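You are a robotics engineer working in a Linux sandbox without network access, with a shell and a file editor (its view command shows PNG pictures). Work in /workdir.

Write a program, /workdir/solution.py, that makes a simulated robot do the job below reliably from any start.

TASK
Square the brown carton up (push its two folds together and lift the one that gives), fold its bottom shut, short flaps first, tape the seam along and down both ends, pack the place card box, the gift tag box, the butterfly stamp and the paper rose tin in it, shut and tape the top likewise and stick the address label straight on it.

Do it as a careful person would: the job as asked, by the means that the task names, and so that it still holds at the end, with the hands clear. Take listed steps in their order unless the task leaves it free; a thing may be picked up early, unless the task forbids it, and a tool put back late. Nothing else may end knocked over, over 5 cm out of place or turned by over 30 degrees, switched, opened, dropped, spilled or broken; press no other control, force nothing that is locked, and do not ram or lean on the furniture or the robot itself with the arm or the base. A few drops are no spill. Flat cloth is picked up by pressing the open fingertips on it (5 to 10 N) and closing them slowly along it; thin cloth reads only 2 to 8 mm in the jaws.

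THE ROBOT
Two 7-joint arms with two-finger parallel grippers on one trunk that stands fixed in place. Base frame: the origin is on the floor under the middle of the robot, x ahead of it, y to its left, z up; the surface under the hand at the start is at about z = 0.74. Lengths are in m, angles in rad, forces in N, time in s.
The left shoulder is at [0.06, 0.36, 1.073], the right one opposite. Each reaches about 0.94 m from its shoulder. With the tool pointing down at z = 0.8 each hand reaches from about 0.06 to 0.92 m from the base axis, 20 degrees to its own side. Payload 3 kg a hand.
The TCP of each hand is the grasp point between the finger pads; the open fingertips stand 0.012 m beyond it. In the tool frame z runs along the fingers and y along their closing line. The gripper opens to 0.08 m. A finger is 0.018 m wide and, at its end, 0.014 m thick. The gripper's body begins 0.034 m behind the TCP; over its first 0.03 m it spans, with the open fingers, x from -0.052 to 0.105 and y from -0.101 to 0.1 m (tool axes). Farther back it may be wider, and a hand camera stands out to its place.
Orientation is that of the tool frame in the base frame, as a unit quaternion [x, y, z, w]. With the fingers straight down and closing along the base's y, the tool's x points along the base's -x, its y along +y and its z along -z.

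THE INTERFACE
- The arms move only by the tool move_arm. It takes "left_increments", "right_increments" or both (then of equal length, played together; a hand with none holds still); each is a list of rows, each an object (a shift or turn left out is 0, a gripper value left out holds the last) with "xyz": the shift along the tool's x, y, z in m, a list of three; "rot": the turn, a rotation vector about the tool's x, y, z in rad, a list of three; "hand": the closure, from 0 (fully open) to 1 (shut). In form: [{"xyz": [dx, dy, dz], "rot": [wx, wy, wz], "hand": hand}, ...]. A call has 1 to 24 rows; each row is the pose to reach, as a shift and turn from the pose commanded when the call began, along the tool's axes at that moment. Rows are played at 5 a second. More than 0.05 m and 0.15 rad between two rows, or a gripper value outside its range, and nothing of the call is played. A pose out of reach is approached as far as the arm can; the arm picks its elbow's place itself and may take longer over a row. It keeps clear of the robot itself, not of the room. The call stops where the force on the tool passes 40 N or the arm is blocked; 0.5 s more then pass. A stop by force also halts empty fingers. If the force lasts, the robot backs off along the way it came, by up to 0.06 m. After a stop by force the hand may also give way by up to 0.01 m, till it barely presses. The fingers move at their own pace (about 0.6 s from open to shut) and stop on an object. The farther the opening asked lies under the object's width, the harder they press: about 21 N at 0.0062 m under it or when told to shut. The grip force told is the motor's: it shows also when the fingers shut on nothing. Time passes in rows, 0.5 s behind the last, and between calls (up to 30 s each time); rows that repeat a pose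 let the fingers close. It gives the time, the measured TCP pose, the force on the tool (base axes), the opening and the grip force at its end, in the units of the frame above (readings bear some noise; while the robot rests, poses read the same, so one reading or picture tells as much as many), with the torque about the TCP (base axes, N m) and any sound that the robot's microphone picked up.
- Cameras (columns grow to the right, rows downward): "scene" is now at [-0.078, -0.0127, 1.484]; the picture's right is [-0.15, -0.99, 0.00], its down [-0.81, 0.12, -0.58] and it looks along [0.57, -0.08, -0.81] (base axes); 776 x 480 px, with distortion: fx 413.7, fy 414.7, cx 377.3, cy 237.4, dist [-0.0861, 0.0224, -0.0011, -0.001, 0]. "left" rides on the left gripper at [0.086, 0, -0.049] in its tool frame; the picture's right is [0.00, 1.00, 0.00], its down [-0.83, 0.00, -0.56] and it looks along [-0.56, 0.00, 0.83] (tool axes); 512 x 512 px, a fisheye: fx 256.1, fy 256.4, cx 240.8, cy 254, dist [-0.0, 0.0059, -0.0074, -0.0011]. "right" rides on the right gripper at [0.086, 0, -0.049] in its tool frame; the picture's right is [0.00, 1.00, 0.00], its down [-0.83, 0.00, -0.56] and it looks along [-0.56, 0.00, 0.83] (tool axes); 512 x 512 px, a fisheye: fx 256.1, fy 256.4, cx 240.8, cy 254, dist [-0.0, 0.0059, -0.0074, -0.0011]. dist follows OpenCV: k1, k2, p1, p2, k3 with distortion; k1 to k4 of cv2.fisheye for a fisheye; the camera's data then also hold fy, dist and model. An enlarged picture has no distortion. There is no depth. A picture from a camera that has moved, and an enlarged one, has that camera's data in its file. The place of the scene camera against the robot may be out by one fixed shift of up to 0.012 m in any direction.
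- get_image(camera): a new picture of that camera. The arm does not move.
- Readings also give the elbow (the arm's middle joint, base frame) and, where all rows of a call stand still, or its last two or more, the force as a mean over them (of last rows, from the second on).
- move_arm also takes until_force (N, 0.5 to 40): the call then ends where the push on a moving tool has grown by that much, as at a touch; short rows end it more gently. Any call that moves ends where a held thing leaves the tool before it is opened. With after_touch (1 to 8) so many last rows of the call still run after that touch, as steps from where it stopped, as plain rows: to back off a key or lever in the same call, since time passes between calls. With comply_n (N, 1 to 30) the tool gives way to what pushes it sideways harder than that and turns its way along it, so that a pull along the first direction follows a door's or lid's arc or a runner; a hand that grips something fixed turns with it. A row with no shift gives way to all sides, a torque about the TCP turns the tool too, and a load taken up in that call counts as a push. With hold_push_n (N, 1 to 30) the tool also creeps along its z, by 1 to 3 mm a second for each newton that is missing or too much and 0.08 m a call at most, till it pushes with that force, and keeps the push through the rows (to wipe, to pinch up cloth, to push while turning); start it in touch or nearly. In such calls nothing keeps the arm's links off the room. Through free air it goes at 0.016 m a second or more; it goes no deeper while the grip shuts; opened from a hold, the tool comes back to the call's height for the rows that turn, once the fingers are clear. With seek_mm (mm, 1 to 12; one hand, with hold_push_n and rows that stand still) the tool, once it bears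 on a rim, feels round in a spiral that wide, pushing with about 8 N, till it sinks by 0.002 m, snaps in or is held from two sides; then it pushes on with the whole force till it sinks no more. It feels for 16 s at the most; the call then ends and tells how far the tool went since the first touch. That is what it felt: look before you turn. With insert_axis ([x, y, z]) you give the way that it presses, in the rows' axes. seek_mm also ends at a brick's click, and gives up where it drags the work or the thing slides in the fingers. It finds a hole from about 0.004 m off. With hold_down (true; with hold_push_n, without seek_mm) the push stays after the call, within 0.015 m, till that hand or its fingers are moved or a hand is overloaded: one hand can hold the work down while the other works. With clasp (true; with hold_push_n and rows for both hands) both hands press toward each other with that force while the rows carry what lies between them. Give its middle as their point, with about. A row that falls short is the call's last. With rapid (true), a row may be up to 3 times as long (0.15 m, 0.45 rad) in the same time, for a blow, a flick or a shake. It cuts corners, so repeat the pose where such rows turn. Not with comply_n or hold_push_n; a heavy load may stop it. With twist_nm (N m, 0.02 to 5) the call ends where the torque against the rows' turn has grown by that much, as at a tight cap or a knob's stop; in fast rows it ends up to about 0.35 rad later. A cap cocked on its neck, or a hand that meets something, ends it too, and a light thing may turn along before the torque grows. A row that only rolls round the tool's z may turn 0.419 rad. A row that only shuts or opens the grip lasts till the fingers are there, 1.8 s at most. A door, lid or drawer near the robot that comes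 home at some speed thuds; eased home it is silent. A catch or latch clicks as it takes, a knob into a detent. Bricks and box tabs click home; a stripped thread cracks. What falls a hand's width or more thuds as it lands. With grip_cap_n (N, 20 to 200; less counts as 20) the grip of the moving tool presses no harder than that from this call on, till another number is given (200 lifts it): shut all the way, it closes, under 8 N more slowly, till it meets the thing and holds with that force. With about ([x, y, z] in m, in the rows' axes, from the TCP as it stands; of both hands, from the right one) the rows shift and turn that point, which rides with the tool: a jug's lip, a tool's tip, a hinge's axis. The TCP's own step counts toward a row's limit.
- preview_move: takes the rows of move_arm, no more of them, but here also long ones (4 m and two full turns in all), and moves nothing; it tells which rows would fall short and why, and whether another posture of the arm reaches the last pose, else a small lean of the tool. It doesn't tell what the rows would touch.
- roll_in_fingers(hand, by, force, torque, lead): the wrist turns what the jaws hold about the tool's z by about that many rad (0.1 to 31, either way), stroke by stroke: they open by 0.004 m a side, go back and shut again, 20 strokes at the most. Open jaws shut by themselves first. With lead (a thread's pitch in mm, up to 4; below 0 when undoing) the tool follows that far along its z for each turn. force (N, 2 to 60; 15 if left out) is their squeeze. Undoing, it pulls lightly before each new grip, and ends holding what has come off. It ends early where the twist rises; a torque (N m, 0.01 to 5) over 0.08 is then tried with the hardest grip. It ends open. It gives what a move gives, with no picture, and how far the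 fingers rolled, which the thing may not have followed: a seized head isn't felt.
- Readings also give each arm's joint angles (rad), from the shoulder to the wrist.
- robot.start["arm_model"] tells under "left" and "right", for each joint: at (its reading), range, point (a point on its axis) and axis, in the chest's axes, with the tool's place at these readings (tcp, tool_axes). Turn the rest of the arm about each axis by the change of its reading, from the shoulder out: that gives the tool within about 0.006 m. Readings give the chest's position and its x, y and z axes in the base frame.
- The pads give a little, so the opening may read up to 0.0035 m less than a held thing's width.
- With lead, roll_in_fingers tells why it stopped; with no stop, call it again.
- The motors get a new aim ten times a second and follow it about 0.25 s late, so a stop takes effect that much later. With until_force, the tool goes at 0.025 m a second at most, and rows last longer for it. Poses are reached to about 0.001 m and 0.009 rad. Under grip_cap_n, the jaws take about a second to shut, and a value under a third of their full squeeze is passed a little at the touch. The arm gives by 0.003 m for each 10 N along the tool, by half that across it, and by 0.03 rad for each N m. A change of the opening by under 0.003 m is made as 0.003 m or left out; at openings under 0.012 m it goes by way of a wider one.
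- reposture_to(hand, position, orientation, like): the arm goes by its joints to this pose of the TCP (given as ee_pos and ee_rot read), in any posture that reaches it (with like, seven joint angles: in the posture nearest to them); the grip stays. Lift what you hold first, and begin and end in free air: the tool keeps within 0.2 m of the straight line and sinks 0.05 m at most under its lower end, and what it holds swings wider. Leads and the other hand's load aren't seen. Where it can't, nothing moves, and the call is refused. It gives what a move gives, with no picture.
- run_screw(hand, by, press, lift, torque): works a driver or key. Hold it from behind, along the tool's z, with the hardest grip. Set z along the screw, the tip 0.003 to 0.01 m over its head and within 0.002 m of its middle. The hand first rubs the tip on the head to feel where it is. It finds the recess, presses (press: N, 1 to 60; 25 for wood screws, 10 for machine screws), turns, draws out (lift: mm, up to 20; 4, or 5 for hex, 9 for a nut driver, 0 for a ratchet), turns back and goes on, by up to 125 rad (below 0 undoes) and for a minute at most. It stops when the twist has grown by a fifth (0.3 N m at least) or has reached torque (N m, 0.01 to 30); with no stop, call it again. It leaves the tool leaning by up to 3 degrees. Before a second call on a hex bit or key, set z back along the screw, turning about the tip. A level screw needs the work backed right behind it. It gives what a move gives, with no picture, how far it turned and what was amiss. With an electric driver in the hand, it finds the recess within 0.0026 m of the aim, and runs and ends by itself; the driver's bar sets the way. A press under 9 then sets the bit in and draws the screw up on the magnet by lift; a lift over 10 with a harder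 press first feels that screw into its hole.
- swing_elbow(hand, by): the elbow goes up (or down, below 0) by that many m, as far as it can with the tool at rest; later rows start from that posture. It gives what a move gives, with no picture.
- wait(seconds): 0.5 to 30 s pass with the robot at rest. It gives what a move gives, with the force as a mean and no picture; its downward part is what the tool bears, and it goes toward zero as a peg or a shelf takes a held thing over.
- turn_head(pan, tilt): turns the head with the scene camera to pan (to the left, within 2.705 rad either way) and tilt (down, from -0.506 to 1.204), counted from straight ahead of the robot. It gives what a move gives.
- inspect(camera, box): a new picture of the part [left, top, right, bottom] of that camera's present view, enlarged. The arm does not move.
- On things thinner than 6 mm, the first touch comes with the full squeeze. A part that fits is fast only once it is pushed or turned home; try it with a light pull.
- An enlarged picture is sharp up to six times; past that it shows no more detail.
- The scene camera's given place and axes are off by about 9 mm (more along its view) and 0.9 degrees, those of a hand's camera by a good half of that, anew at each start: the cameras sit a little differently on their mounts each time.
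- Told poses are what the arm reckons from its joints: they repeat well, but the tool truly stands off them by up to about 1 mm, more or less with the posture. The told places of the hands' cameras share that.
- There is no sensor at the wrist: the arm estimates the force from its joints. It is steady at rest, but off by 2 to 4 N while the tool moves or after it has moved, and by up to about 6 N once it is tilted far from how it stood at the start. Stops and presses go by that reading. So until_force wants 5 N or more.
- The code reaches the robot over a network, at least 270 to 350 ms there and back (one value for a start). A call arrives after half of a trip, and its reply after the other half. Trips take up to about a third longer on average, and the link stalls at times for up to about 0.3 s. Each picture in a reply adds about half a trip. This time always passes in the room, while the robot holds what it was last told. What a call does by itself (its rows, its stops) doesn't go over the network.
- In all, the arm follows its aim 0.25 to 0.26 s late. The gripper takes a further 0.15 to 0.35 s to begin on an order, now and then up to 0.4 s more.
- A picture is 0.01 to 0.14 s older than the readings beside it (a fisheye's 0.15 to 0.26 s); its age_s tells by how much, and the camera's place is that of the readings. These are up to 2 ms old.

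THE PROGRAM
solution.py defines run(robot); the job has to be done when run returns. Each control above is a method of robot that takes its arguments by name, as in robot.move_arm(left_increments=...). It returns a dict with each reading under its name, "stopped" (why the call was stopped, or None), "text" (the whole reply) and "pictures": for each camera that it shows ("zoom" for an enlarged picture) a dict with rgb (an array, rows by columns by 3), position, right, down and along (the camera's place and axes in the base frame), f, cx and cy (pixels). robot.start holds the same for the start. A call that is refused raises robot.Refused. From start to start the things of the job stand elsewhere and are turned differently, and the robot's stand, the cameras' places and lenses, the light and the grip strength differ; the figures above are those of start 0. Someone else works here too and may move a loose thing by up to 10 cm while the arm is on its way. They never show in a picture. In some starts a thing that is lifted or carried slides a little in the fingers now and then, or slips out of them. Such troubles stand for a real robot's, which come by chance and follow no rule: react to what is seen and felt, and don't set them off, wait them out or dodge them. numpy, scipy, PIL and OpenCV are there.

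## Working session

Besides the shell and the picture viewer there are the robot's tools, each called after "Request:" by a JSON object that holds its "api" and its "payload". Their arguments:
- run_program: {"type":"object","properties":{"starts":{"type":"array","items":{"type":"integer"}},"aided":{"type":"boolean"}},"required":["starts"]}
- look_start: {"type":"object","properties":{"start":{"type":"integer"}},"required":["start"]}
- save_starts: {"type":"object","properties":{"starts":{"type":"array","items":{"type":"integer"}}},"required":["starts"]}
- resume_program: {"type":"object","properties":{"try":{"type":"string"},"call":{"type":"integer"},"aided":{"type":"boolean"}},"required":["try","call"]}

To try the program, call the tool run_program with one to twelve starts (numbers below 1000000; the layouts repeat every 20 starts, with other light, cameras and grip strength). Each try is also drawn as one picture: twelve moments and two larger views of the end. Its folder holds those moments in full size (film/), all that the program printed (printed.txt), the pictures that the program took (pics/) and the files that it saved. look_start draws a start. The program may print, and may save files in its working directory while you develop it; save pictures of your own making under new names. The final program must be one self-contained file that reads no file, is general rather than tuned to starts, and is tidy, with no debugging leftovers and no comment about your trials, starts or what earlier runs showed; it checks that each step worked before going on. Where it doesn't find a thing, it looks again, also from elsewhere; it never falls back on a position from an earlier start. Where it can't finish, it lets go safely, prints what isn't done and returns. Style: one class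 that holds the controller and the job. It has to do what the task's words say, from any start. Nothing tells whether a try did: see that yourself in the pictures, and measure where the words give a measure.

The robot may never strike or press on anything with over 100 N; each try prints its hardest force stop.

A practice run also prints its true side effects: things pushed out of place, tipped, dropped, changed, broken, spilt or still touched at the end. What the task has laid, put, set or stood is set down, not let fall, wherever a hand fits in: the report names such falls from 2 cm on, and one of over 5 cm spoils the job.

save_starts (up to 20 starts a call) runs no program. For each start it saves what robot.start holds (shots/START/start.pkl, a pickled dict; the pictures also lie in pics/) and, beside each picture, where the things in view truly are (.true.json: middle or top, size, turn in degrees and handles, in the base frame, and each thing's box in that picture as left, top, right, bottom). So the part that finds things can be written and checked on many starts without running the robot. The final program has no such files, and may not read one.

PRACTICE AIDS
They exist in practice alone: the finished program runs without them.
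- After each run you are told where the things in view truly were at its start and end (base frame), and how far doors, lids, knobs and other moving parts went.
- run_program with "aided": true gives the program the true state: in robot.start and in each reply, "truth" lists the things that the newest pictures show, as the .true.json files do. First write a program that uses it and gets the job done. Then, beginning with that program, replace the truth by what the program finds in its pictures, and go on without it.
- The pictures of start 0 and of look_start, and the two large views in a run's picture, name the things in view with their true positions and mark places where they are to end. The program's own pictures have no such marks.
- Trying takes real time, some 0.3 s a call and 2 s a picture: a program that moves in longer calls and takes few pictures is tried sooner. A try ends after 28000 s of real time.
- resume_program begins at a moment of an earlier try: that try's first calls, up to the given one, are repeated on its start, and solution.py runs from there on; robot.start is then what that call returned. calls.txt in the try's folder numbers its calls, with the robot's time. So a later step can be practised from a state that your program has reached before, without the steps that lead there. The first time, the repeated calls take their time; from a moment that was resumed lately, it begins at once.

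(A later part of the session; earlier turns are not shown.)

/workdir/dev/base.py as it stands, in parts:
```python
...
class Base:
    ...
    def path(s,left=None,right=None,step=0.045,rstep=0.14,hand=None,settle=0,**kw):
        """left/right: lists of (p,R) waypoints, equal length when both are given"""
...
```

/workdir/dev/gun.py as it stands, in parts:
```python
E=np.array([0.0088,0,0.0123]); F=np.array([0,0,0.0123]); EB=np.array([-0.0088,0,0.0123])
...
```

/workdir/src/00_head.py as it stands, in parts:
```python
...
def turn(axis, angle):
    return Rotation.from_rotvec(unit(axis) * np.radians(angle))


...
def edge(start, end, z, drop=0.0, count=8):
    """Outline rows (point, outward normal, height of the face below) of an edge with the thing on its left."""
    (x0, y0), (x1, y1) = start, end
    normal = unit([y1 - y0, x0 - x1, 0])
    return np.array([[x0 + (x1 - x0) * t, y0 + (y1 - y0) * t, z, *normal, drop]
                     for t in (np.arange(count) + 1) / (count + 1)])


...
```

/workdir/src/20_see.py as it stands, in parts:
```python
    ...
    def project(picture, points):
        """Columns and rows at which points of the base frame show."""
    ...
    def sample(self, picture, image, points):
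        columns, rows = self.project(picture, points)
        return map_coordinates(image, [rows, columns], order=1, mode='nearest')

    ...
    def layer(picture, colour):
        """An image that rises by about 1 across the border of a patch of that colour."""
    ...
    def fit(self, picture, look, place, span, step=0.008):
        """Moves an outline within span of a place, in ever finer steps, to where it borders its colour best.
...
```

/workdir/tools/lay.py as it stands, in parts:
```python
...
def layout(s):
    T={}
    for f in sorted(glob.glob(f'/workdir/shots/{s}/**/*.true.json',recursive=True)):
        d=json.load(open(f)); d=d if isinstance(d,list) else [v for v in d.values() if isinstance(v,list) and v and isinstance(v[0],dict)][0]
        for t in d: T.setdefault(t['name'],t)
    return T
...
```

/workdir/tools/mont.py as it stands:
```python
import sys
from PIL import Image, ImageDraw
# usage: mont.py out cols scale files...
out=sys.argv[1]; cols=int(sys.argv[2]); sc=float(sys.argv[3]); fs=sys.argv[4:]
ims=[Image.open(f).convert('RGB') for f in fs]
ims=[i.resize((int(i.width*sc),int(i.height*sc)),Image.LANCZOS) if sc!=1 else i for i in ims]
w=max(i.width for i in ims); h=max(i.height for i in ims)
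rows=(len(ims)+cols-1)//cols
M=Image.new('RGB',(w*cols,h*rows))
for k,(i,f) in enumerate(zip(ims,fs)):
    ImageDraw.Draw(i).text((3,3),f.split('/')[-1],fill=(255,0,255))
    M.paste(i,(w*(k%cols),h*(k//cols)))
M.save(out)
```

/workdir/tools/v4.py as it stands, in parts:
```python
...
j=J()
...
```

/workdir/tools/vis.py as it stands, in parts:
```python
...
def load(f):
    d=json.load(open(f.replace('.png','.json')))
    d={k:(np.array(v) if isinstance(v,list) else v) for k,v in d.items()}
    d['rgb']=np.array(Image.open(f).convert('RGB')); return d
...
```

```bash
cd /workdir; for n in 26 27 28 31 32; do echo "#### e$n"; cat dev/e$n.py; done; echo; cat tools/aik.py; cat tools/lay.py; cat tools/out.sh tools/last.sh
```

```text
#### e26
def main(robot):
    s=Base(robot)
    def rep(tag): print(tag,'L',s.force('left'),'R',s.force('right'),s.r['right_finger_gap'],s.r['right_gripper_force'],extra(s),end=''); s.carton()
    def H(side,C,az,d,t=86):
        u=dirn(az); v=np.cross(u,Z); R=turn(v,-side*t)*frame(-Z,x=-side*u)
        return (np.array(C)+side*u*(0.113+d)-R.apply(E),R)
    def both(*a): return dict(left=[H(1,*a)],right=[H(-1,*a)])
    C=np.array([0.5075,0.052,0.885])
    s.path(**both(C+Z*0.13,90,0.06),hand=0.5)
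    s.path(**both(C,90,0.02)); s.path(**both(C,90,-0.003),step=0.004); rep('clasp')
    s.path(**both(C+Z*0.012,90,-0.003),step=0.006)
    C2=np.array([0.52,0.05,0.885]); W=[both(C+(C2-C)*k/3+Z*0.012,90-5*k,-0.003) for k in range(1,4)]
    s.path(left=[w['left'][0] for w in W],right=[w['right'][0] for w in W])
    s.path(**both(C2,75,-0.003),step=0.004); s.show(); s.path(**both(C2,75,0.015),step=0.006); s.path(**both(C2+Z*0.2,75,0.05))
    s.path(left=[(np.array([0.5,0.25,1.1]),DOWN)],right=[(np.array([0.5,-0.3,1.05]),DOWN)])
    s.snap(); rep('yawed'); s.show()
    p,R=tool(np.array([0.436,-0.309,0.769]),X,Y,15)
    print(s.post('right',(p+Z*0.15,R),[-0.38,0.48,0.44,2.42,-2.22,0.23,-0.98])); s.show()
    s.go('right',p+Z*0.05,R,hand=0.4); s.go('right',p,step=0.01); s.show()
    s.grip('right',1,settle=5,grip_cap_n=20); s.snap(); gun(s,'gripped'); rep('g')
    for k in range(6):
        s.by('right',[0,0,0.025],step=0.008); gun(s,k)
    s.note(robot.wait(seconds=5)); gun(s,'wait'); rep('w')
    s.snap('right'); s.show()
#### e27
def main(robot):
    s=Base(robot)
    def rep(tag): print(tag,'L',s.force('left'),'R',s.force('right'),s.r['right_finger_gap'],extra(s),end=''); s.carton()
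    C=np.array([0.52,0.05,0.92]); m=dirn(255)
    s.snap()
    RL=turn(np.cross(-m,Z),-25)*frame(-Z,x=-m)
    s.go('left',C-m*0.07+Z*0.12,RL,hand=0.3)
    s.go('left',C-m*0.07+Z*0.065)
    s.go('left',C-m*0.07+Z*0.02,step=0.01)
    s.go('left',C-m*0.07+Z*0.008,step=0.004); rep('hold'); s.show()
    s.by('right',[0,0,0.15])
    s.path(right=[gunpose(C+m*0.15+Z*0.08,m,45)]); s.show(); s.snap(); gun(s,'up')
    def G(d,z,l,**k): s.path(right=[gunpose(C+m*d+Z*z,m,l)],**k); rep((d,z,l))
    G(-0.01,0.04,30); s.snap(); gun(s,'near')
    for z in (0.018,0.014,0.011,0.008,0.005): G(-0.01,z,30,step=0.004)
    s.zoom('scene',[300,150,500,300]); s.snap('right'); gun(s,'')
    G(0.04,0.005,35,step=0.01); G(0.10,0.005,45,step=0.01);  s.zoom('scene',[300,150,500,300]); s.show(); gun(s,'')
#### e28
def main(robot):
    s=Base(robot)
    def rep(tag): print(tag,'L',s.force('left'),'R',s.force('right'),s.r['right_finger_gap'],extra(s))
    C=np.array([0.52,0.05,0.92]); m=dirn(255)
    def G(d,z,l,**k): s.path(right=[gunpose(C+m*d+Z*z,m,l)],**k); rep((d,z,l))
    G(0.113,0.005,50,step=0.01); G(0.118,0.005,65); G(0.122,0.003,80); G(0.125,0.0,80); G(0.125,-0.006,80)
    G(0.123,-0.006,80); G(0.1215,-0.007,80); G(0.12,-0.008,80)
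    G(0.12,-0.018,80,step=0.005); gun(s,'')
    G(0.12,-0.035,80,step=0.005); G(0.12,-0.055,80,step=0.005); s.zoom('scene',[300,150,500,300]); gun(s,''); s.show()
    G(0.128,-0.055,80,step=0.005);
    G(0.24,-0.0,70); s.zoom('scene',[300,150,500,300])
    s.go('right',*gunpose(C+m*0.22+Z*0.0,m,20)); s.snap('right')
#### e31
def main(robot):
    s=Base(robot)
    L=np.array([0.544,-0.435,0.815]); f=X
    def lab(tag):
        print(tag,[(t['centre'],t['size'],t['yaw'],t['tilt'],t['foot_top_z']) for t in s.r['truth'] if t['name']=='address label'],s.force('right'),s.r['right_finger_gap'],extra(s))
    th=np.radians(50); R=frame(f*np.cos(th)-Z*np.sin(th),x=-Y); tip=L-f*0.042+Z*0.001; p=tip-R.apply(F)
    s.go('right',[0.5,-0.35,1.05],DOWN)
    s.post('right',(p-f*0.03+Z*0.12,R),LIKE); s.show()
    s.go('right',p-f*0.03+Z*0.04,hand=0.6); s.go('right',p-f*0.03-Z*0.004); s.go('right',p+f*0.008-Z*0.004,step=0.01); s.zoom('right',[140,220,340,420]); lab('at')
    s.go('right',p,hand=0.85,step=0.003); s.zoom('right',[140,220,340,420]); lab('half')
    s.grip('right',1,settle=3); s.zoom('right',[140,220,340,420]); lab('shut')
    s.by('right',-f*0.02+Z*0.01,step=0.005); s.zoom('right',[140,220,340,420]); lab('pull')
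    s.by('right',-f*0.03+Z*0.05,step=0.01); s.zoom('right',[110,110,370,370]); lab('pull')
    s.by('right',Z*0.1,step=0.02); s.zoom('right',[110,110,370,370]); lab('up'); s.snap()
LIKE= [0.86, -0.49, -1.38, 2.71, -2.24, 0.11, 0.01] # 0.3251512144822566
#### e32
def main(robot):
    s=Base(robot)
    def rep(tag): print(tag,'L',s.force('left'),'R',s.force('right'),s.pose('right')[0],[(t['centre'],t['yaw']) for t in s.r['truth'] if t['name']=='brown carton'])
    C=np.array([0.365,-0.06,0.7525]); R=turn(Z,0)*DOWN
    s.go('right',C+Z*0.15,R,hand=0); s.snap()
    s.go('right',C+Z*0.018); s.go('right',C+Z*0.011,step=0.003); rep('touch')
    s.by('right',Y*0.015,step=0.005); rep('1'); 
    s.by('right',-Z*0.002); rep('press')
    s.by('right',Y*0.015,step=0.005); rep('2');
    s.by('right',-Z*0.002); rep('press')
    s.by('right',-X*0.015,step=0.005); rep('3');
    s.by('right',X*0.015,step=0.005); rep('4');
    s.by('right',Z*0.1); s.snap()

import numpy as np
from scipy.spatial.transform import Rotation as Rot
LIM=np.array([[-2.86,2.86],[-1.73,1.73],[-2.86,2.86],[0.10,3.04],[-2.86,2.86],[-0.58,3.12],[-3.65,2.08]])
Q7=np.arange(-3.65,2.08,0.03)
def postures(side,p,R,q7=Q7):
    """side=+1 left, -1 right. returns q (n,7), elbow, wrist"""
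    S=np.array([0.06,0.36*side,1.073]); Rm=R.as_matrix(); sg=-side
    c,s=np.cos(sg*q7)[:,None],np.sin(sg*q7)[:,None]
    x6=Rm[:,0]*c-Rm[:,1]*s; y6=Rm[:,0]*s+Rm[:,1]*c; z6=Rm[:,2]
    D=p-0.207*z6+0.088*x6-S; d2=(D*D).sum(1)
    a,b=np.hypot(0.0825,0.316),np.hypot(0.0825,0.384); off=np.arctan2(0.0825,0.316)+np.arctan2(0.0825,0.384)
    with np.errstate(invalid='ignore'):
        q4=off+np.arccos((d2-a*a-b*b)/(2*a*b))
        fx=0.0825*np.cos(q4)-0.316*np.sin(q4)-0.0825; fz=0.0825*np.sin(q4)+0.316*np.cos(q4)+0.384
        A,B=-(D*x6).sum(1),D@z6; mid=np.arctan2(A,B); dl=np.arccos(fz/np.hypot(A,B))
    out=[]
    for q6 in (mid+dl,mid-dl):
        q6=(q6+1.87)%(2*np.pi)-1.87
        z5=z6*np.cos(q6)[:,None]-x6*np.sin(q6)[:,None]; x4=(D-fz[:,None]*z5)/fx[:,None]; y4=np.cross(z5,x4)
        q5=np.arctan2(-(y6*x4).sum(1),(y6*y4).sum(1))
        z3=z5*np.cos(q4)[:,None]-x4*np.sin(q4)[:,None]; x3=np.cross(y4,z3)
        for f in (1,-1):
            q2=f*np.arccos(np.clip(z3[:,2],-1,1)); q1=np.arctan2(f*z3[:,1],f*z3[:,0]); q3=np.arctan2(f*y4[:,2],-f*x3[:,2])
            out.append(np.c_[sg*q1,q2,sg*q3,q4,sg*q5,q6,q7,S+0.316*z3+0.0825*x3,S+D])
    o=np.vstack(out); o=o[np.isfinite(o).all(1)]
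    m=margin(o[:,:7]); o=o[m>0]
    return o[:,:7],o[:,7:10],o[:,10:]
def margin(q): return np.minimum(q-LIM[:,0],LIM[:,1]-q).min(-1)
def plan(side,P,jump=0.5,zmin=0.95,q0=None):
    """max-min margin path"""
    prev=None; hist=[]
    for p,R in P:
        q,e,w=postures(side,p,R); k=(e[:,2]>zmin)&(side*e[:,1]>0.12); q=q[k]; e=e[k]
        if len(q)==0: return -1,None
        m=margin(q)
        if prev is None:
            val=m if q0 is None else np.where(np.abs(q-q0).max(1)<jump,m,-0.5); arg=None
        else:
            D=np.abs(q[:,None]-prev[0][None]); V=np.where(D.max(2)<jump,np.minimum(prev[1][None],m[:,None])-1e-3*(D**2).sum(2),-0.5); arg=V.argmax(1); val=V.max(1)
        prev=(q,val); hist.append((q,arg,e))
    i=prev[1].argmax(); best=prev[1][i]; Q=[]
    for q,arg,e in hist[::-1]:
        Q.append(np.r_[q[i],e[i]]); i=arg[i] if arg is not None else None
    return best,np.array(Q[::-1])
def dense(P,step=0.03,rstep=0.12):
    out=[P[0]]
    for (p0,R0),(p,R) in zip(P,P[1:]):
        rv=(R0.inv()*R).as_rotvec(); n=max(1,int(np.ceil(max(np.linalg.norm(p-p0)/step,np.linalg.norm(rv)/rstep))))
        out+=[(p0+(p-p0)*k/n,R0*Rot.from_rotvec(rv*k/n)) for k in range(1,n+1)]
    return out
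if __name__=='__main__':
    from kin import ARM
    np.set_printoptions(precision=3,suppress=True)
    for h,sd in (('left',1),('right',-1)):
        q=np.array([-0.33,0.84,1.04,1.64,-0.37,1.48,0.82]); p,R,P,A=ARM[h].fk(q); print(postures(sd,p,Rot.from_matrix(R),q[6:]),P[3])
    print(ARM['left'].lim,ARM['right'].lim)
import json,glob
def layout(s):
    T={}
    for f in sorted(glob.glob(f'/workdir/shots/{s}/**/*.true.json',recursive=True)):
        d=json.load(open(f)); d=d if isinstance(d,list) else [v for v in d.values() if isinstance(v,list) and v and isinstance(v[0],dict)][0]
        for t in d: T.setdefault(t['name'],t)
    return T
if __name__=='__main__':
    for s in range(20):
        T=layout(s); f=lambda n:(' %.3f %.3f %4.0f'%(*T[n]['centre'][:2],T[n]['yaw']) if n in T else ' '*16)
        g=[k for k in T if 'tape gun' in k]
        print('%2d'%s,'C',f('brown carton'),'|G',f(g[0]) if g else '','|L',f('address label'),'|Lf',f('carton leaflet'),'|B',f('order board'),'|',[T[n]['size'] for n in ('place card box','butterfly stamp') if n in T] if s<2 else '')
#!/bin/bash
cat $(ls -d /workdir/runs/* | tail -1)/printed.txt | cut -c1-${1:-260}
#!/bin/bash
# montage of the latest run's pictures: last.sh cols scale [glob]
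d=$(ls -d /workdir/runs/* | tail -1); python3 /workdir/tools/mont.py /tmp/m.png ${1:-3} ${2:-0.6} $(ls $d/pics/${3:-*}.png | tail -${4:-12}); ls $d/pics/${3:-*}.png | tail -${4:-12} | xargs -n1 basename | tr '\n' ' '; tail -1 $d/calls.txt
```

View /workdir/start0/pics/000_scene.png

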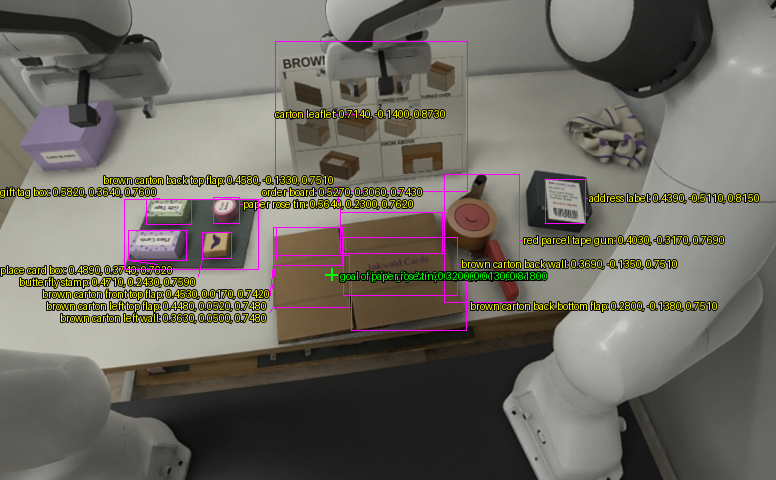

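```bash
cd /workdir; python3 tools/lay.py; cat tools/v4.py; python3 -c "
import sys; sys.path.insert(0,'tools')
from lay import layout
for k,t in layout(7).items(): print(t)
"
```

```text
 0 C  0.365 0.015  -88 |G  0.403 -0.317    3 |L  0.439 -0.511 -108 |Lf  0.714 -0.140  -89 |B  0.527 0.306   -8 | [[0.055, 0.1, 0.032], [0.05, 0.05, 0.026]]
 1 C  0.480 0.110  -83 |G  0.475 -0.219    0 |L  0.504 -0.389 -130 |Lf  0.797 0.002 -103 |B  0.500 0.456   32 | [[0.055, 0.1, 0.032], [0.05, 0.05, 0.026]]
 2 C  0.574 0.091  -74 |G  0.572 -0.292   -2 |L  0.543 -0.468  -89 |Lf                  |B  0.582 0.386  -24 | 
 3 C  0.606 0.066  -86 |G  0.657 -0.336    0 |L  0.580 -0.530  -54 |Lf                  |B                  | 
 4 C  0.508 0.092  -71 |G  0.582 -0.285    5 |L  0.627 -0.475  -59 |Lf                  |B                  | 
 5 C  0.494 0.221  -97 |G  0.504 -0.174   10 |L  0.433 -0.347 -128 |Lf                  |B  0.488 0.499 -170 | 
 6 C  0.590 0.061  -88 |G  0.623 -0.334   -1 |L  0.587 -0.505 -124 |Lf                  |B                  | 
 7 C  0.510 0.070  -90 |G  0.530 -0.290    0 |L  0.544 -0.435  -90 |Lf  0.830 -0.020  -90 |B  0.575 0.426  101 | 
 8 C                  |G  |L  0.521 -0.468  -83 |Lf                  |B  0.593 0.420  -17 | 
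 9 C  0.539 0.087  -99 |G  |L  0.521 -0.459  -68 |Lf  0.795 0.106  -99 |B  0.536 0.383  173 | 
10 C  0.439 0.207  -79 |G  |L  0.406 -0.306  -82 |Lf  0.705 0.156  -89 |B  0.563 0.547 -140 | 
11 C  0.634 0.079  -90 |G  0.626 -0.315   -7 |L  0.632 -0.492 -112 |Lf                  |B  0.658 0.368  123 | 
12 C                  |G  0.477 -0.132   10 |L  0.476 -0.317 -105 |Lf  0.776 0.078  -95 |B                  | 
13 C  0.416 0.106  -80 |G  0.443 -0.210   -6 |L  0.459 -0.399 -115 |Lf  0.748 0.004  -98 |B  0.433 0.448  122 | 
14 C  0.415 0.064  -66 |G  |L  0.499 -0.448  -82 |Lf                  |B  0.484 0.366   81 | 
15 C  0.490 0.012  -77 |G  0.560 -0.345   -3 |L  0.538 -0.516  -81 |Lf  0.760 -0.045  -87 |B  0.605 0.348   94 | 
16 C  0.510 0.170  -90 |G  0.530 -0.190    0 |L  0.544 -0.335  -90 |Lf                  |B                  | 
17 C                  |G  0.526 -0.306    2 |L  0.572 -0.517  -75 |Lf                  |B  0.570 0.333  -81 | 
18 C  0.452 0.010  -79 |G  0.487 -0.323    6 |L  0.501 -0.527  -70 |Lf  0.767 0.033  -94 |B  0.456 0.318  148 | 
19 C  0.356 0.149  -85 |G  |L  0.468 -0.418  -94 |Lf                  |B  0.495 0.444  100 | 
import sys,pickle,time; sys.path.insert(0,'/workdir/tools')
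from lay import layout
exec(open('/workdir/src/00_head.py').read()+'class J:\n'+open('/workdir/src/20_see.py').read())
np.set_printoptions(precision=1,suppress=True,linewidth=200)
j=J()
def tru(T,n):
    m={'flat carton':'brown carton','gun':'red parcel tape gun','label':'address label','feeder':'address label','board':'order board','leaflet':'carton leaflet'}.get(n,n)
    if m not in T: return None
    t=T[m]; c=np.array(t['centre']); y=t['yaw']
    if n=='flat carton': y+=180
    if n=='gun': c=np.array(t['handles'][0])
    if n in('label','feeder','leaflet') or 'box' in n: y+=90
    if n=='leaflet': c=c-heading(y)*0.0965
    return np.r_[c[:2],0,y]
if __name__=='__main__':
  for s in range(20):
    p=pickle.load(open(f'/workdir/shots/{s}/start.pkl','rb'))['pictures']['scene']; p['white']=j.white_of(p); T=layout(s); R={}; t0=time.time()
    R['flat carton']=j.fit(p,LOOKS['flat carton'],[0.5,0.1,TABLE,90],[0.25,0.3,0,45],0.02); c=R['flat carton'][0]
    R['gun']=j.fit(p,LOOKS['gun'],[c[0]-0.05,c[1]-0.38,TABLE,0],[0.2,0.2,0,35],0.012)
    R['feeder']=j.fit(p,LOOKS['feeder'],[c[0],c[1]-0.56,TABLE,0],[0.2,0.22,0,45],0.014)
    R['label']=j.fit(p,LOOKS['label'],R['feeder'][0],[0.02,0.02,0,15],0.006)
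    R['board']=j.fit(p,LOOKS['board'],[c[0]+0.07,c[1]+0.33,TABLE,0],[0.2,0.2,0,90],0.018)
    R['leaflet']=j.fit(p,LOOKS['leaflet'],[c[0]+0.22,c[1]-0.05,TABLE,0],[0.15,0.2,0,25],0.015)
    for n in ('place card box','gift tag box','butterfly stamp','paper rose tin'): R[n]=j.fit(p,LOOKS[n],[*R['board'][0][:2],TABLE+0.006,0],[0.2,0.2,0,{'b':45,'pa':0}.get(n[0] if n[0]=='b' else n[:2],90)],0.007)
    e=j.fit(p,LOOKS['table edge'],[c[0]-0.17,c[1]-0.07,TABLE,0],[0.15,0,0,15],0.012)
    out=''
    for n,(q,sc) in R.items():
        t=tru(T,n); per=90 if 'stamp' in n else 180
        out+=' %s %.2f '%(n[:3],sc)+('%3.0f %3.0f %2.0f'%(*(q-t)[:2]*1e3,(q[3]-t[3]+per/2)%per-per/2 if 'tin' not in n else 0) if t is not None else ' '*10)
    print('%2d'%s,out,'E %.2f %.3f %.0f'%(e[1],c[0]-e[0][0],e[0][3]),'%.0fs'%(time.time()-t0))
{'name': 'brown carton', 'centre': [0.51, 0.07, 0.742], 'size': [0.22, 0.101, 0.004], 'yaw': -90.0, 'tilt': 0, 'foot_top_z': [0.74, 0.743], 'box': [49, 220, 131, 270]}
{'name': 'place card box', 'centre': [0.523, 0.368, 0.762], 'size': [0.055, 0.1, 0.032], 'yaw': 101.0, 'tilt': 0, 'foot_top_z': [0.746, 0.778], 'box': [203, 225, 250, 290]}
{'name': 'brown carton inside', 'top': [0.465, 0.07, 0.818], 'size': [0.208, 0.138], 'yaw': -90.0}
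{'name': 'gift tag box', 'centre': [0.502, 0.46, 0.76], 'size': [0.05, 0.085, 0.028], 'yaw': 101.0, 'tilt': 0, 'foot_top_z': [0.746, 0.774], 'box': [265, 218, 303, 276]}
{'name': 'butterfly stamp', 'centre': [0.653, 0.393, 0.759], 'size': [0.05, 0.05, 0.026], 'yaw': 106.0, 'tilt': 0, 'foot_top_z': [0.746, 0.772], 'box': [228, 298, 259, 328]}
{'name': 'paper rose tin', 'centre': [0.635, 0.486, 0.762], 'size': [0.052, 0.052, 0.032], 'yaw': 101.0, 'tilt': 0, 'foot_top_z': [0.746, 0.778], 'box': [278, 292, 307, 323]}
{'name': 'address label', 'centre': [0.544, -0.435, 0.815], 'size': [0.076, 0.114, 0.0], 'yaw': -90.0, 'tilt': 0, 'foot_top_z': [0.814, 0.816], 'box': [-47, 267, -34, 291]}
{'name': 'carton leaflet', 'centre': [0.83, -0.02, 0.873], 'size': [0.42, 0.193, 0.265], 'yaw': -90.0, 'tilt': 0, 'foot_top_z': [0.74, 1.005], 'box': [-3, 307, 181, 451]}
{'name': 'brown carton back top flap', 'centre': [0.599, -0.08, 0.751], 'handles': [[0.629, -0.08, 0.751]], 'moves': 'turns', 'axis': [0.0, 1.0, 0.0], 'pivot': [0.561, -0.08, 0.751], 'now': 0.0, 'shut_open': [90.0, 0.0], 'box': [8, 269, 79, 299]}
{'name': 'brown carton back wall', 'centre': [0.51, -0.08, 0.751], 'moves': 'turns', 'axis': [-1.0, 0.0, 0.0], 'pivot': [0.51, -0.19, 0.749], 'now': 178.0, 'shut_open': [90.0, 0.0], 'box': [-10, 226, 68, 272]}
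{'name': 'red parcel tape gun', 'centre': [0.53, -0.29, 0.769], 'size': [0.307, 0.125, 0.058], 'yaw': 0.0, 'tilt': 0, 'foot_top_z': [0.74, 0.798], 'handles': [[0.436, -0.307, 0.769]], 'box': [-45, 195, 7, 314]}
{'name': 'order board', 'centre': [0.575, 0.426, 0.743], 'size': [0.19, 0.26, 0.006], 'yaw': 101.0, 'tilt': 0, 'foot_top_z': [0.74, 0.746], 'box': [190, 202, 315, 328]}
{'name': 'brown carton front top flap', 'centre': [0.599, 0.07, 0.742], 'handles': [[0.629, 0.07, 0.742]], 'moves': 'turns', 'axis': [0.0, -1.0, 0.0], 'pivot': [0.561, 0.07, 0.742], 'now': 0.0, 'shut_open': [90.0, 0.0], 'box': [67, 268, 139, 299]}
{'name': 'brown carton back bottom flap', 'centre': [0.421, -0.08, 0.751], 'handles': [[0.391, -0.116, 0.751]], 'moves': 'turns', 'axis': [0.0, -1.0, 0.0], 'pivot': [0.459, -0.08, 0.751], 'now': 0.0, 'shut_open': [90.0, 0.0], 'box': [-22, 188, 53, 235]}
{'name': 'brown carton left top flap', 'centre': [0.595, 0.105, 0.748], 'handles': [[0.625, 0.105, 0.748]], 'moves': 'turns', 'axis': [0.0, 1.0, -0.03], 'pivot': [0.557, 0.105, 0.748], 'now': 0.0, 'shut_open': [90.0, 0.0], 'box': [68, 268, 138, 302]}
{'name': 'brown carton left bottom flap', 'centre': [0.425, 0.105, 0.748], 'handles': [[0.395, 0.081, 0.749]], 'moves': 'turns', 'axis': [0.0, -1.0, 0.03], 'pivot': [0.463, 0.105, 0.748], 'now': 0.0, 'shut_open': [90.0, 0.0], 'box': [37, 180, 118, 231]}
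```

```bash
cd /workdir; ls shots/0/pics; cat shots/0/pics/000_left.json | head -c 900; echo; python3 - <<'E'
import pickle,cv2,numpy as np
ims=[]
for s in (0,3,7,12):
    p=pickle.load(open(f'shots/{s}/start.pkl','rb'))['pictures']
    ims.append(np.hstack([cv2.resize(p[c]['rgb'][200:400,90:400],None,fx=1.5,fy=1.5) for c in ('left','right')]))
cv2.imwrite('/tmp/m.png',np.vstack(ims)[:,:,::-1])
print({k:v for k,v in p['left'].items() if k!='rgb'})
E
```

```text
000_left.json
000_left.png
000_left.true.json
000_right.json
000_right.png
000_right.true.json
000_scene.json
000_scene.png
000_scene.true.json
{"position": [0.4414, 0.3131, 1.1197], "right": [-0.0006, 1.0, -0.0008], "down": [0.8264, 0.0009, 0.5631], "along": [0.5631, -0.0003, -0.8264], "f": 256.1, "cx": 240.8, "cy": 254.0, "fy": 256.4, "dist": [-0.0, 0.0059, -0.0074, -0.0011], "model": "fisheye", "age_s": 0.186}
{'position': array([0.2786, 0.4286, 1.1226]), 'right': array([ 0.003 ,  1.    , -0.0026]), 'down': array([ 0.8258, -0.001 ,  0.5641]), 'along': array([ 0.5641, -0.0038, -0.8258]), 'f': 256.1, 'cx': 240.8, 'cy': 254.0, 'fy': 256.4, 'dist': array([-0.    ,  0.0059, -0.0074, -0.0011]), 'model': 'fisheye', 'age_s': 0.246}
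```

View /tmp/m.png

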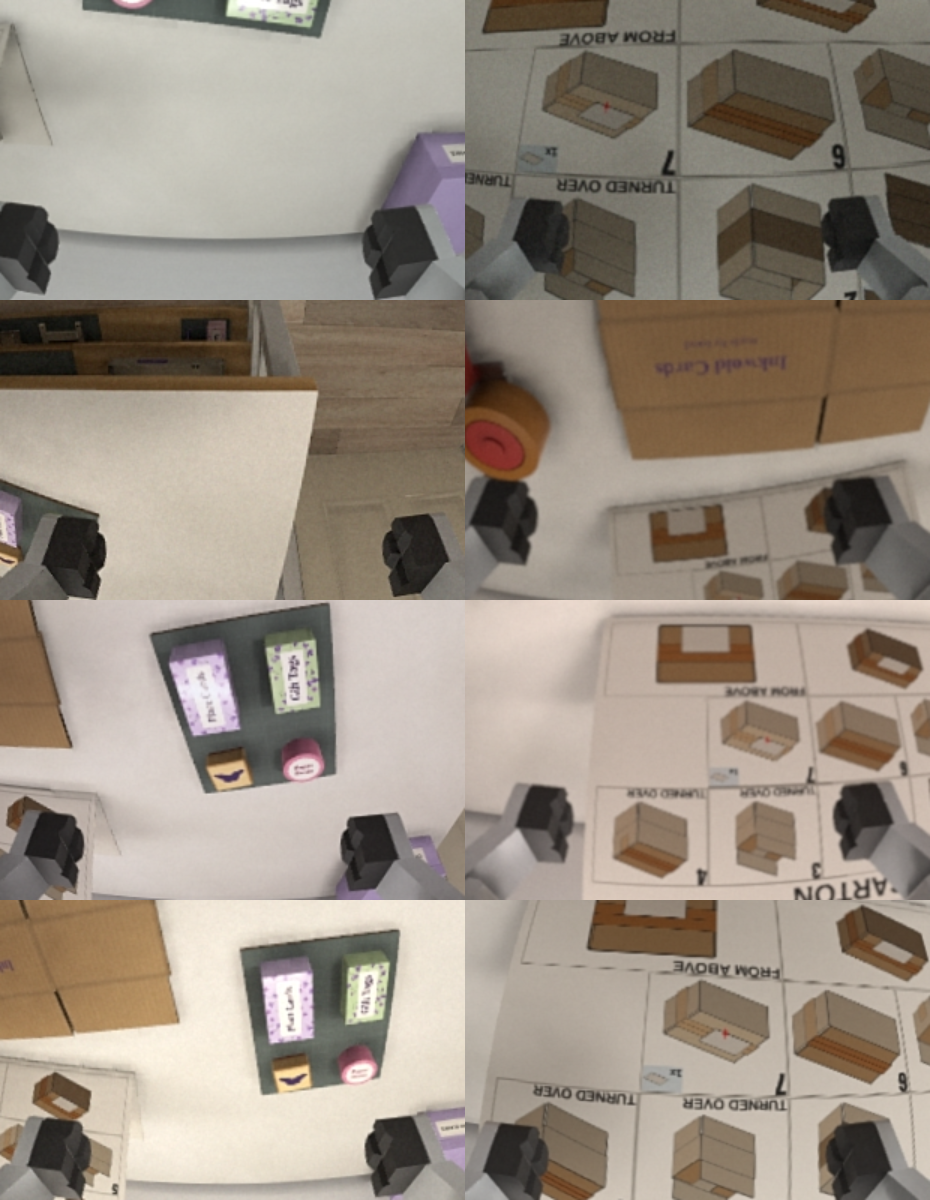

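```bash
cd /workdir; cat > tools/v5.py <<'E'
import sys,pickle; sys.path.insert(0,'/workdir/tools')
from v4 import *
from scipy.optimize import minimize
def totool(p,st,c):
    t=np.array(st[c+'_ee_pos']); R=Rotation.from_quat(st[c+'_ee_rot']).inv()
    return {**p,'position':R.apply(p['position']-t),**{k:R.apply(p[k]) for k in('right','down','along')}}
pts=[]
for sg in (1,-1):
    pts+=[[0.0088,sg*y,0.0123,0.8,0,0.6,0] for y in (0.043,0.045,0.047,0.049)]
    pts+=[[x,sg*0.04,z,0,-sg,0,0] for x,z in ((0.003,0.006),(0,0.006),(-0.003,0.006),(-0.006,0.004))]
PAD=('dark',np.array(pts))
if __name__=='__main__':
    acc=[]
    for s in range(20):
        st=pickle.load(open(f'/workdir/shots/{s}/start.pkl','rb'))
        for c in('left','right'):
            p=st['pictures'][c]; p['white']=np.percentile(p['rgb'],85,axis=(0,1)); q=totool(p,st,c)
            pl,sc=j.fit(q,PAD,[0,0,0,0],[0.009,0.009,0.009,0],0.0012)
            print(s,c[0],pl[:3]*1e3,round(sc,2),q['position']*1e3,end=' | ' if c=='left' else '\n')
            yy,xx=np.meshgrid(np.arange(-0.06,0.06,0.00015),np.arange(0.022,-0.03,-0.00015))
            P=np.dstack([xx,yy,0*xx+0.0123])+pl[:3]
            if sc>0.3: acc.append(j.sample(q,j.layer(q,'light'),P))
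    a=np.median(acc,0); a=((a-a.min())/(a.max()-a.min())*255).astype(np.uint8); a=cv2.cvtColor(a,cv2.COLOR_GRAY2BGR)
    for y in np.arange(-0.06,0.06,0.005):
        for x in np.arange(0.02,-0.03,-0.005): cv2.circle(a,(int(round((y+0.06)/0.00015)),int(round((0.022-x)/0.00015))),1,(0,0,255) if abs(x)>1e-6 and abs(abs(y)-0.04)>1e-6 else (0,255,0),-1)
    cv2.imwrite('/tmp/m.png',a)
E
python3 tools/v5.py
```

```text
0 l [ 2.7 -4.5 -7.5] 0.93 [ 86.1   0.4 -48.5] | 0 r [-9.9  2.4  6.6] 0.68 [ 86.7  -0.3 -48. ]
1 l [ 0.9 -0.9 -5.1] 0.8 [ 86.   -0.3 -48.5] | 1 r [-6.   0.9  6.9] 0.91 [ 86.2  -0.6 -48.3]
2 l [-5.4  3.9  4.8] 0.94 [ 86.1  -0.4 -48.5] | 2 r [-7.8 -3.9 11.1] 0.63 [ 85.8  -0.5 -48. ]
3 l [-9.3  6.3 -1.8] 0.9 [ 86.    0.1 -48.4] | 3 r [ 4.5 -0.9  0.9] 0.74 [ 86.2   0.5 -48.2]
4 l [-0.9  3.  -6.3] 0.92 [ 86.1   0.2 -48.5] | 4 r [-1.2 -0.6 -2.1] 0.74 [ 86.7   0.5 -48.1]
5 l [-1.8 -3.9  1.8] 0.88 [ 86.   -0.2 -48.6] | 5 r [-5.1 -3.3 -0.3] 0.85 [ 85.3   0.1 -47.9]
6 l [-8.4  7.2  4.8] 0.93 [ 85.9   0.1 -48.4] | 6 r [-7.5 -4.2  5.1] 0.89 [ 85.3   0.6 -48. ]
7 l [-12.3  -3.3   1.8] 0.88 [ 86.2  -0.1 -48.5] | 7 r [-8.7  3.9 11.1] 0.93 [ 86.8   0.  -47.9]
8 l [-8.7 -0.3  7.8] 1.0 [ 85.9   0.  -48.3] | 8 r [-5.7  1.5  4.8] 0.83 [ 86.4  -0.2 -48. ]
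9 l [-5.1 -5.4  3.9] 0.9 [ 85.6  -0.2 -48.2] | 9 r [-9.   1.8  4.8] 0.96 [ 85.3   0.4 -47.8]
10 l [-4.5 -0.6 11.4] 0.95 [ 86.    0.5 -48.5] | 10 r [-8.7  1.5 -2.7] 0.97 [ 86.2   0.8 -48. ]
11 l [-5.7 -0.6  2.7] 0.83 [ 86.1  -0.1 -48.6] | 11 r [-4.5  0.9  0.9] 0.81 [ 85.7  -0.5 -48.2]
12 l [-9.6  0.  -2.1] 0.92 [ 85.9  -0.1 -48.2] | 12 r [-8.4 -1.2 -4.5] 0.79 [ 86.3   0.4 -47.9]
13 l [-6.  -2.7  4.2] 0.94 [ 86.    0.2 -48.2] | 13 r [-3.3  3.3 -5.1] 0.94 [ 85.9   0.7 -48.1]
14 l [-6.3  0.6  1.5] 0.97 [ 85.7   0.1 -48.3] | 14 r [-10.5  -1.2   4.2] 0.86 [ 85.1   0.5 -47.7]
15 l [-4.8 -0.3 -6.9] 0.85 [ 85.9  -0.2 -48.5] | 15 r [-1.5  1.8 -0.9] 0.95 [ 86.6  -0.1 -48. ]
16 l [-11.7  -0.9   9.6] 0.91 [ 85.9  -0.1 -48.3] | 16 r [-11.4  -7.8   6. ] 0.8 [ 85.7  -0.5 -48.1]
17 l [ 4.5 -1.5 -0.9] 0.81 [ 87.3  -0.2 -47.7] | 17 r [0.6 1.5 8.7] 0.88 [ 87.3  -0.7 -47. ]
18 l [-0.9  5.1 -5.1] 0.76 [ 85.9   0.1 -48.4] | 18 r [-10.5   0.    4.5] 0.86 [ 85.    0.1 -47.8]
19 l [-2.7  2.7 -1.8] 0.95 [ 86.2  -0.1 -48.3] | 19 r [-8.1 -1.2  6. ] 0.97 [ 85.5  -0.4 -48.2]
```

View /tmp/m.png

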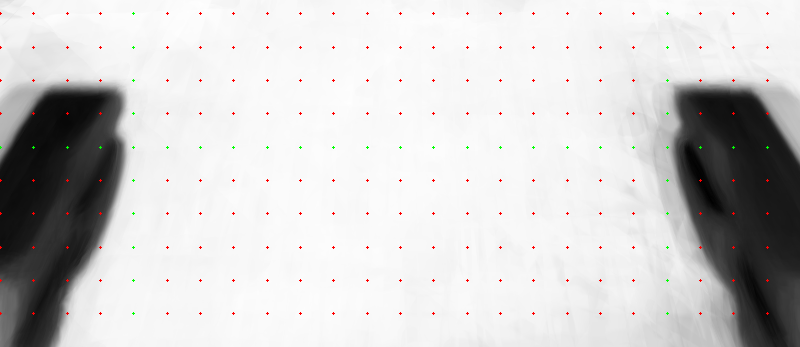

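```bash
cd /workdir; cat > tools/v6.py <<'E'
from v5 import *
def padlook(yi=0.04,xt=0.0088):
    return ('dark',np.vstack([edge((xt,sg*0.046-0.005),(xt,sg*0.046+0.005),0.0123,count=5) for sg in(1,-1)]+[edge((0.0088,-yi),(-0.003,-yi),0.0123,count=5),edge((-0.003,yi),(0.0088,yi),0.0123,count=5)]))
def cal(st,c,look):
    p=st['pictures'][c]; p['white']=np.percentile(p['rgb'],85,axis=(0,1)); q=totool(p,st,c)
    pl,sc=j.fit(q,look,[0,0,0,0],[0.012,0.009,0.012,0],0.001)
    R=Rotation.from_quat(st[c+'_ee_rot'])
    return {**p,'position':p['position']-R.apply(pl[:3])},pl,sc,R
if __name__=='__main__':
    A=[];E=[];E0=[]
    for s in range(20):
        st=pickle.load(open(f'/workdir/shots/{s}/start.pkl','rb')); T=layout(s)
        for c in('left','right'):
            p,pl,sc,R=cal(st,c,padlook()); A.append([*pl[:3]*1e3,sc]); out=''
            for n in ('flat carton','gun','label','board','place card box','gift tag box','butterfly stamp','paper rose tin'):
                t=tru(T,n)
                if t is None: continue
                t[2]=TABLE+(0.006 if n.split()[-1] in('box','stamp','tin') else 0)
                if n=='board': t[3]=T['order board']['yaw']
                P=turn(Z,t[3]).apply(LOOKS[n][1][:,:3])+t[:3]; cc,rr=j.project(p,P)
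                d=np.linalg.norm(t[:3]-p['position'])
                if cc.min()<20 or cc.max()>490 or rr.min()<20 or rr.max()>335 or d>0.5: continue
                q,sc2=j.fit(p,LOOKS[n],t,[0.015,0.015,0,0 if 'tin' in n else 4],0.004); q0,_=j.fit(st['pictures'][c],LOOKS[n],t,[0.015,0.015,0,4],0.004)
                e=R.inv().apply((q-t)[:3])*1e3; E.append((n,e[0],e[1],(q-t)[3])); E0.append(np.linalg.norm((q0-t)[:2])*1e3)
                out+=' | %s %.1f %.1f %.1f'%(n[:3],e[0],e[1],(q-t)[3])
            if out: print(s,c[0],out)
    A=np.array(A); print(A.mean(0),A.std(0),A[:,3].min(),np.mean(E0))
    for n in sorted({e[0] for e in E}):
        a=np.array([e[1:] for e in E if e[0]==n]); print(n,len(a),a.mean(0),a.std(0))
E
cd tools; python3 v6.py
```

```text
0 l  | boa 0.5 -2.3 0.1 | pla 1.0 -2.2 0.5 | gif -0.5 -3.0 0.3 | but 1.0 -2.0 0.0 | pap 0.0 -2.5 0.0
1 l  | boa 1.7 1.7 -0.5 | pla 0.5 1.3 -0.5 | gif -0.5 1.5 -0.6 | but 2.0 1.3 -0.9 | pap 0.5 1.8 0.0
1 r  | gun 10.0 3.0 0.8
2 l  | boa 1.0 0.8 -0.2 | pla -0.2 0.8 0.0 | gif -1.5 0.7 -0.3 | but 1.8 0.8 0.0 | pap 1.0 0.2 0.0
2 r  | fla 3.5 0.3 -0.1 | gun 10.2 1.8 0.6 | pap 4.8 -3.5 0.0
3 r  | fla 2.3 -1.5 0.2 | gun 7.3 -4.0 -0.2
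4 l  | pla 2.8 1.5 -0.5 | gif 1.3 1.0 0.3 | but 5.0 1.5 -1.4
4 r  | fla 0.7 -2.0 -0.6 | gun 7.0 -3.0 1.2
5 l  | boa 2.3 -0.7 0.1 | pla 0.7 1.0 0.0 | gif 0.3 -0.7 -0.6 | but 2.8 -1.0 -0.5 | pap 1.0 -0.7 0.0
5 r  | fla 4.0 0.5 -0.6 | gun 11.8 -1.5 -0.1
6 l  | pla 7.0 -3.5 0.3 | but 8.2 -3.3 0.9 | pap 6.7 -2.8 0.0
6 r  | fla 1.0 -1.0 -1.1 | gun 9.8 -1.7 0.4
7 l  | boa 4.0 -1.0 0.0 | pla 3.2 -1.5 1.3 | gif 3.2 -2.5 -2.1
8 l  | boa 3.3 0.2 -0.6 | pla 2.5 0.2 -0.5 | gif 2.0 -0.8 0.3 | but 4.8 0.2 0.0 | pap 4.0 -0.0 0.0
9 l  | boa 2.0 -2.3 0.6 | pla 0.7 -3.7 0.3 | gif 1.5 -3.5 0.3 | but 2.5 -2.0 0.5 | pap 1.7 -2.0 0.0
10 l  | boa 3.0 -2.0 0.3 | pla 2.5 -1.0 0.0 | gif 3.5 -1.7 -0.3 | but 3.8 -2.5 0.0 | pap 2.7 -1.2 0.0
10 r  | fla 0.5 -1.3 -0.1
11 l  | boa 4.7 -4.5 -0.8 | pla 5.0 -4.3 0.5 | gif 3.2 -4.3 0.0 | pap 4.0 -4.5 0.0
11 r  | fla -0.3 -3.2 -1.3 | gun 13.0 -0.0 -0.3
12 l  | pla 5.7 -5.5 0.5 | gif 6.0 -5.8 -1.8
13 l  | pla -1.0 1.7 -0.8 | but -0.3 1.0 0.0 | pap -1.0 1.2 0.0
14 l  | boa 2.3 -0.7 -0.2 | pla 3.3 -1.2 0.0 | gif 2.3 -1.0 -0.3 | but 3.3 -1.5 -0.5 | pap 2.0 -1.2 0.0
14 r  | fla 7.3 -3.7 0.6
15 l  | boa 4.2 -2.5 -0.6 | pla 4.2 -1.3 0.3 | gif 3.0 -2.0 -1.2 | but 4.5 -3.5 0.9 | pap 3.7 -2.8 0.0
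15 r  | fla 1.5 1.3 -0.3 | gun 11.2 2.3 0.3
16 r  | fla 4.2 3.0 -0.1 | gun 9.8 2.5 0.6
17 l  | boa 0.2 1.5 0.4 | pla -1.5 2.0 1.3 | gif -2.2 1.5 0.9 | but -0.3 0.7 0.0 | pap -1.5 1.2 0.0
17 r  | gun 7.3 -0.5 1.5 | pap 3.0 -1.2 0.0
18 l  | boa 4.5 -0.7 -0.1 | pla 3.8 -0.7 -0.3 | gif 4.2 0.3 -0.6 | but 4.8 -0.5 0.0 | pap 3.3 -0.2 0.0
19 l  | boa 4.0 -2.7 -0.7 | pla 3.3 -3.0 0.0 | gif 5.0 -0.7 -0.9 | but 4.0 -4.2 0.0 | pap 3.0 -3.2 0.0
19 r  | fla -2.3 3.0 -1.0
[-2.7 -0.3  0.   1. ] [4.6 2.9 5.1 0. ] 0.8321381529811187 5.5534405019893835
board 14 [ 2.7 -1.1 -0.2] [1.4 1.7 0.4]
butterfly stamp 15 [ 3.2 -1.  -0.1] [2.1 1.8 0.6]
flat carton 11 [ 2.  -0.4 -0.4] [2.5 2.2 0.6]
gift tag box 16 [ 1.9 -1.3 -0.4] [2.3 2.  0.8]
gun 10 [ 9.7 -0.1  0.5] [1.9 2.3 0.6]
paper rose tin 17 [ 2.3 -1.3  0. ] [2.1 1.8 0. ]
place card box 18 [ 2.4 -1.1  0.1] [2.3 2.2 0.6]
```

```bash
cd /workdir/tools; cat > v7.py <<'E'
from v6 import *
look=padlook(); look[1][:,0]-=0.0025
def overlay(p,name,t,sc=4,extra=None):
    o=LOOKS[name][1] if isinstance(name,str) else name[1]; P=turn(Z,t[3]).apply(o[:,:3])+t[:3]; cc,rr=j.project(p,P)
    x0,y0=int(max(cc.min()-45,0)),int(max(rr.min()-45,0)); im=p['rgb'][y0:y0+200,x0:x0+160]; im=cv2.copyMakeBorder(im,0,200-im.shape[0],0,160-im.shape[1],0)
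    im=cv2.resize(im,None,fx=sc,fy=sc,interpolation=cv2.INTER_CUBIC)
    for c,r in zip(cc,rr): cv2.circle(im,(int((c-x0+.5)*sc),int((r-y0+.5)*sc)),2,(0,255,0),-1)
    return im
if __name__=='__main__':
    ims=[]
    for s in (5,16,11):
        st=pickle.load(open(f'/workdir/shots/{s}/start.pkl','rb')); T=layout(s); p,pl,sc,R=cal(st,'right',look); t=tru(T,'gun'); t[2]=TABLE
        ims.append(overlay(p,'gun',t,3)); print(p['position']-t[:3])
    cv2.imwrite('/tmp/m.png',np.hstack(ims)[:,:,::-1])
E
python3 v7.py
```

```text
[-0.   0.3  0.3]
[-0.   0.3  0.3]
[-0.1  0.2  0.3]
```

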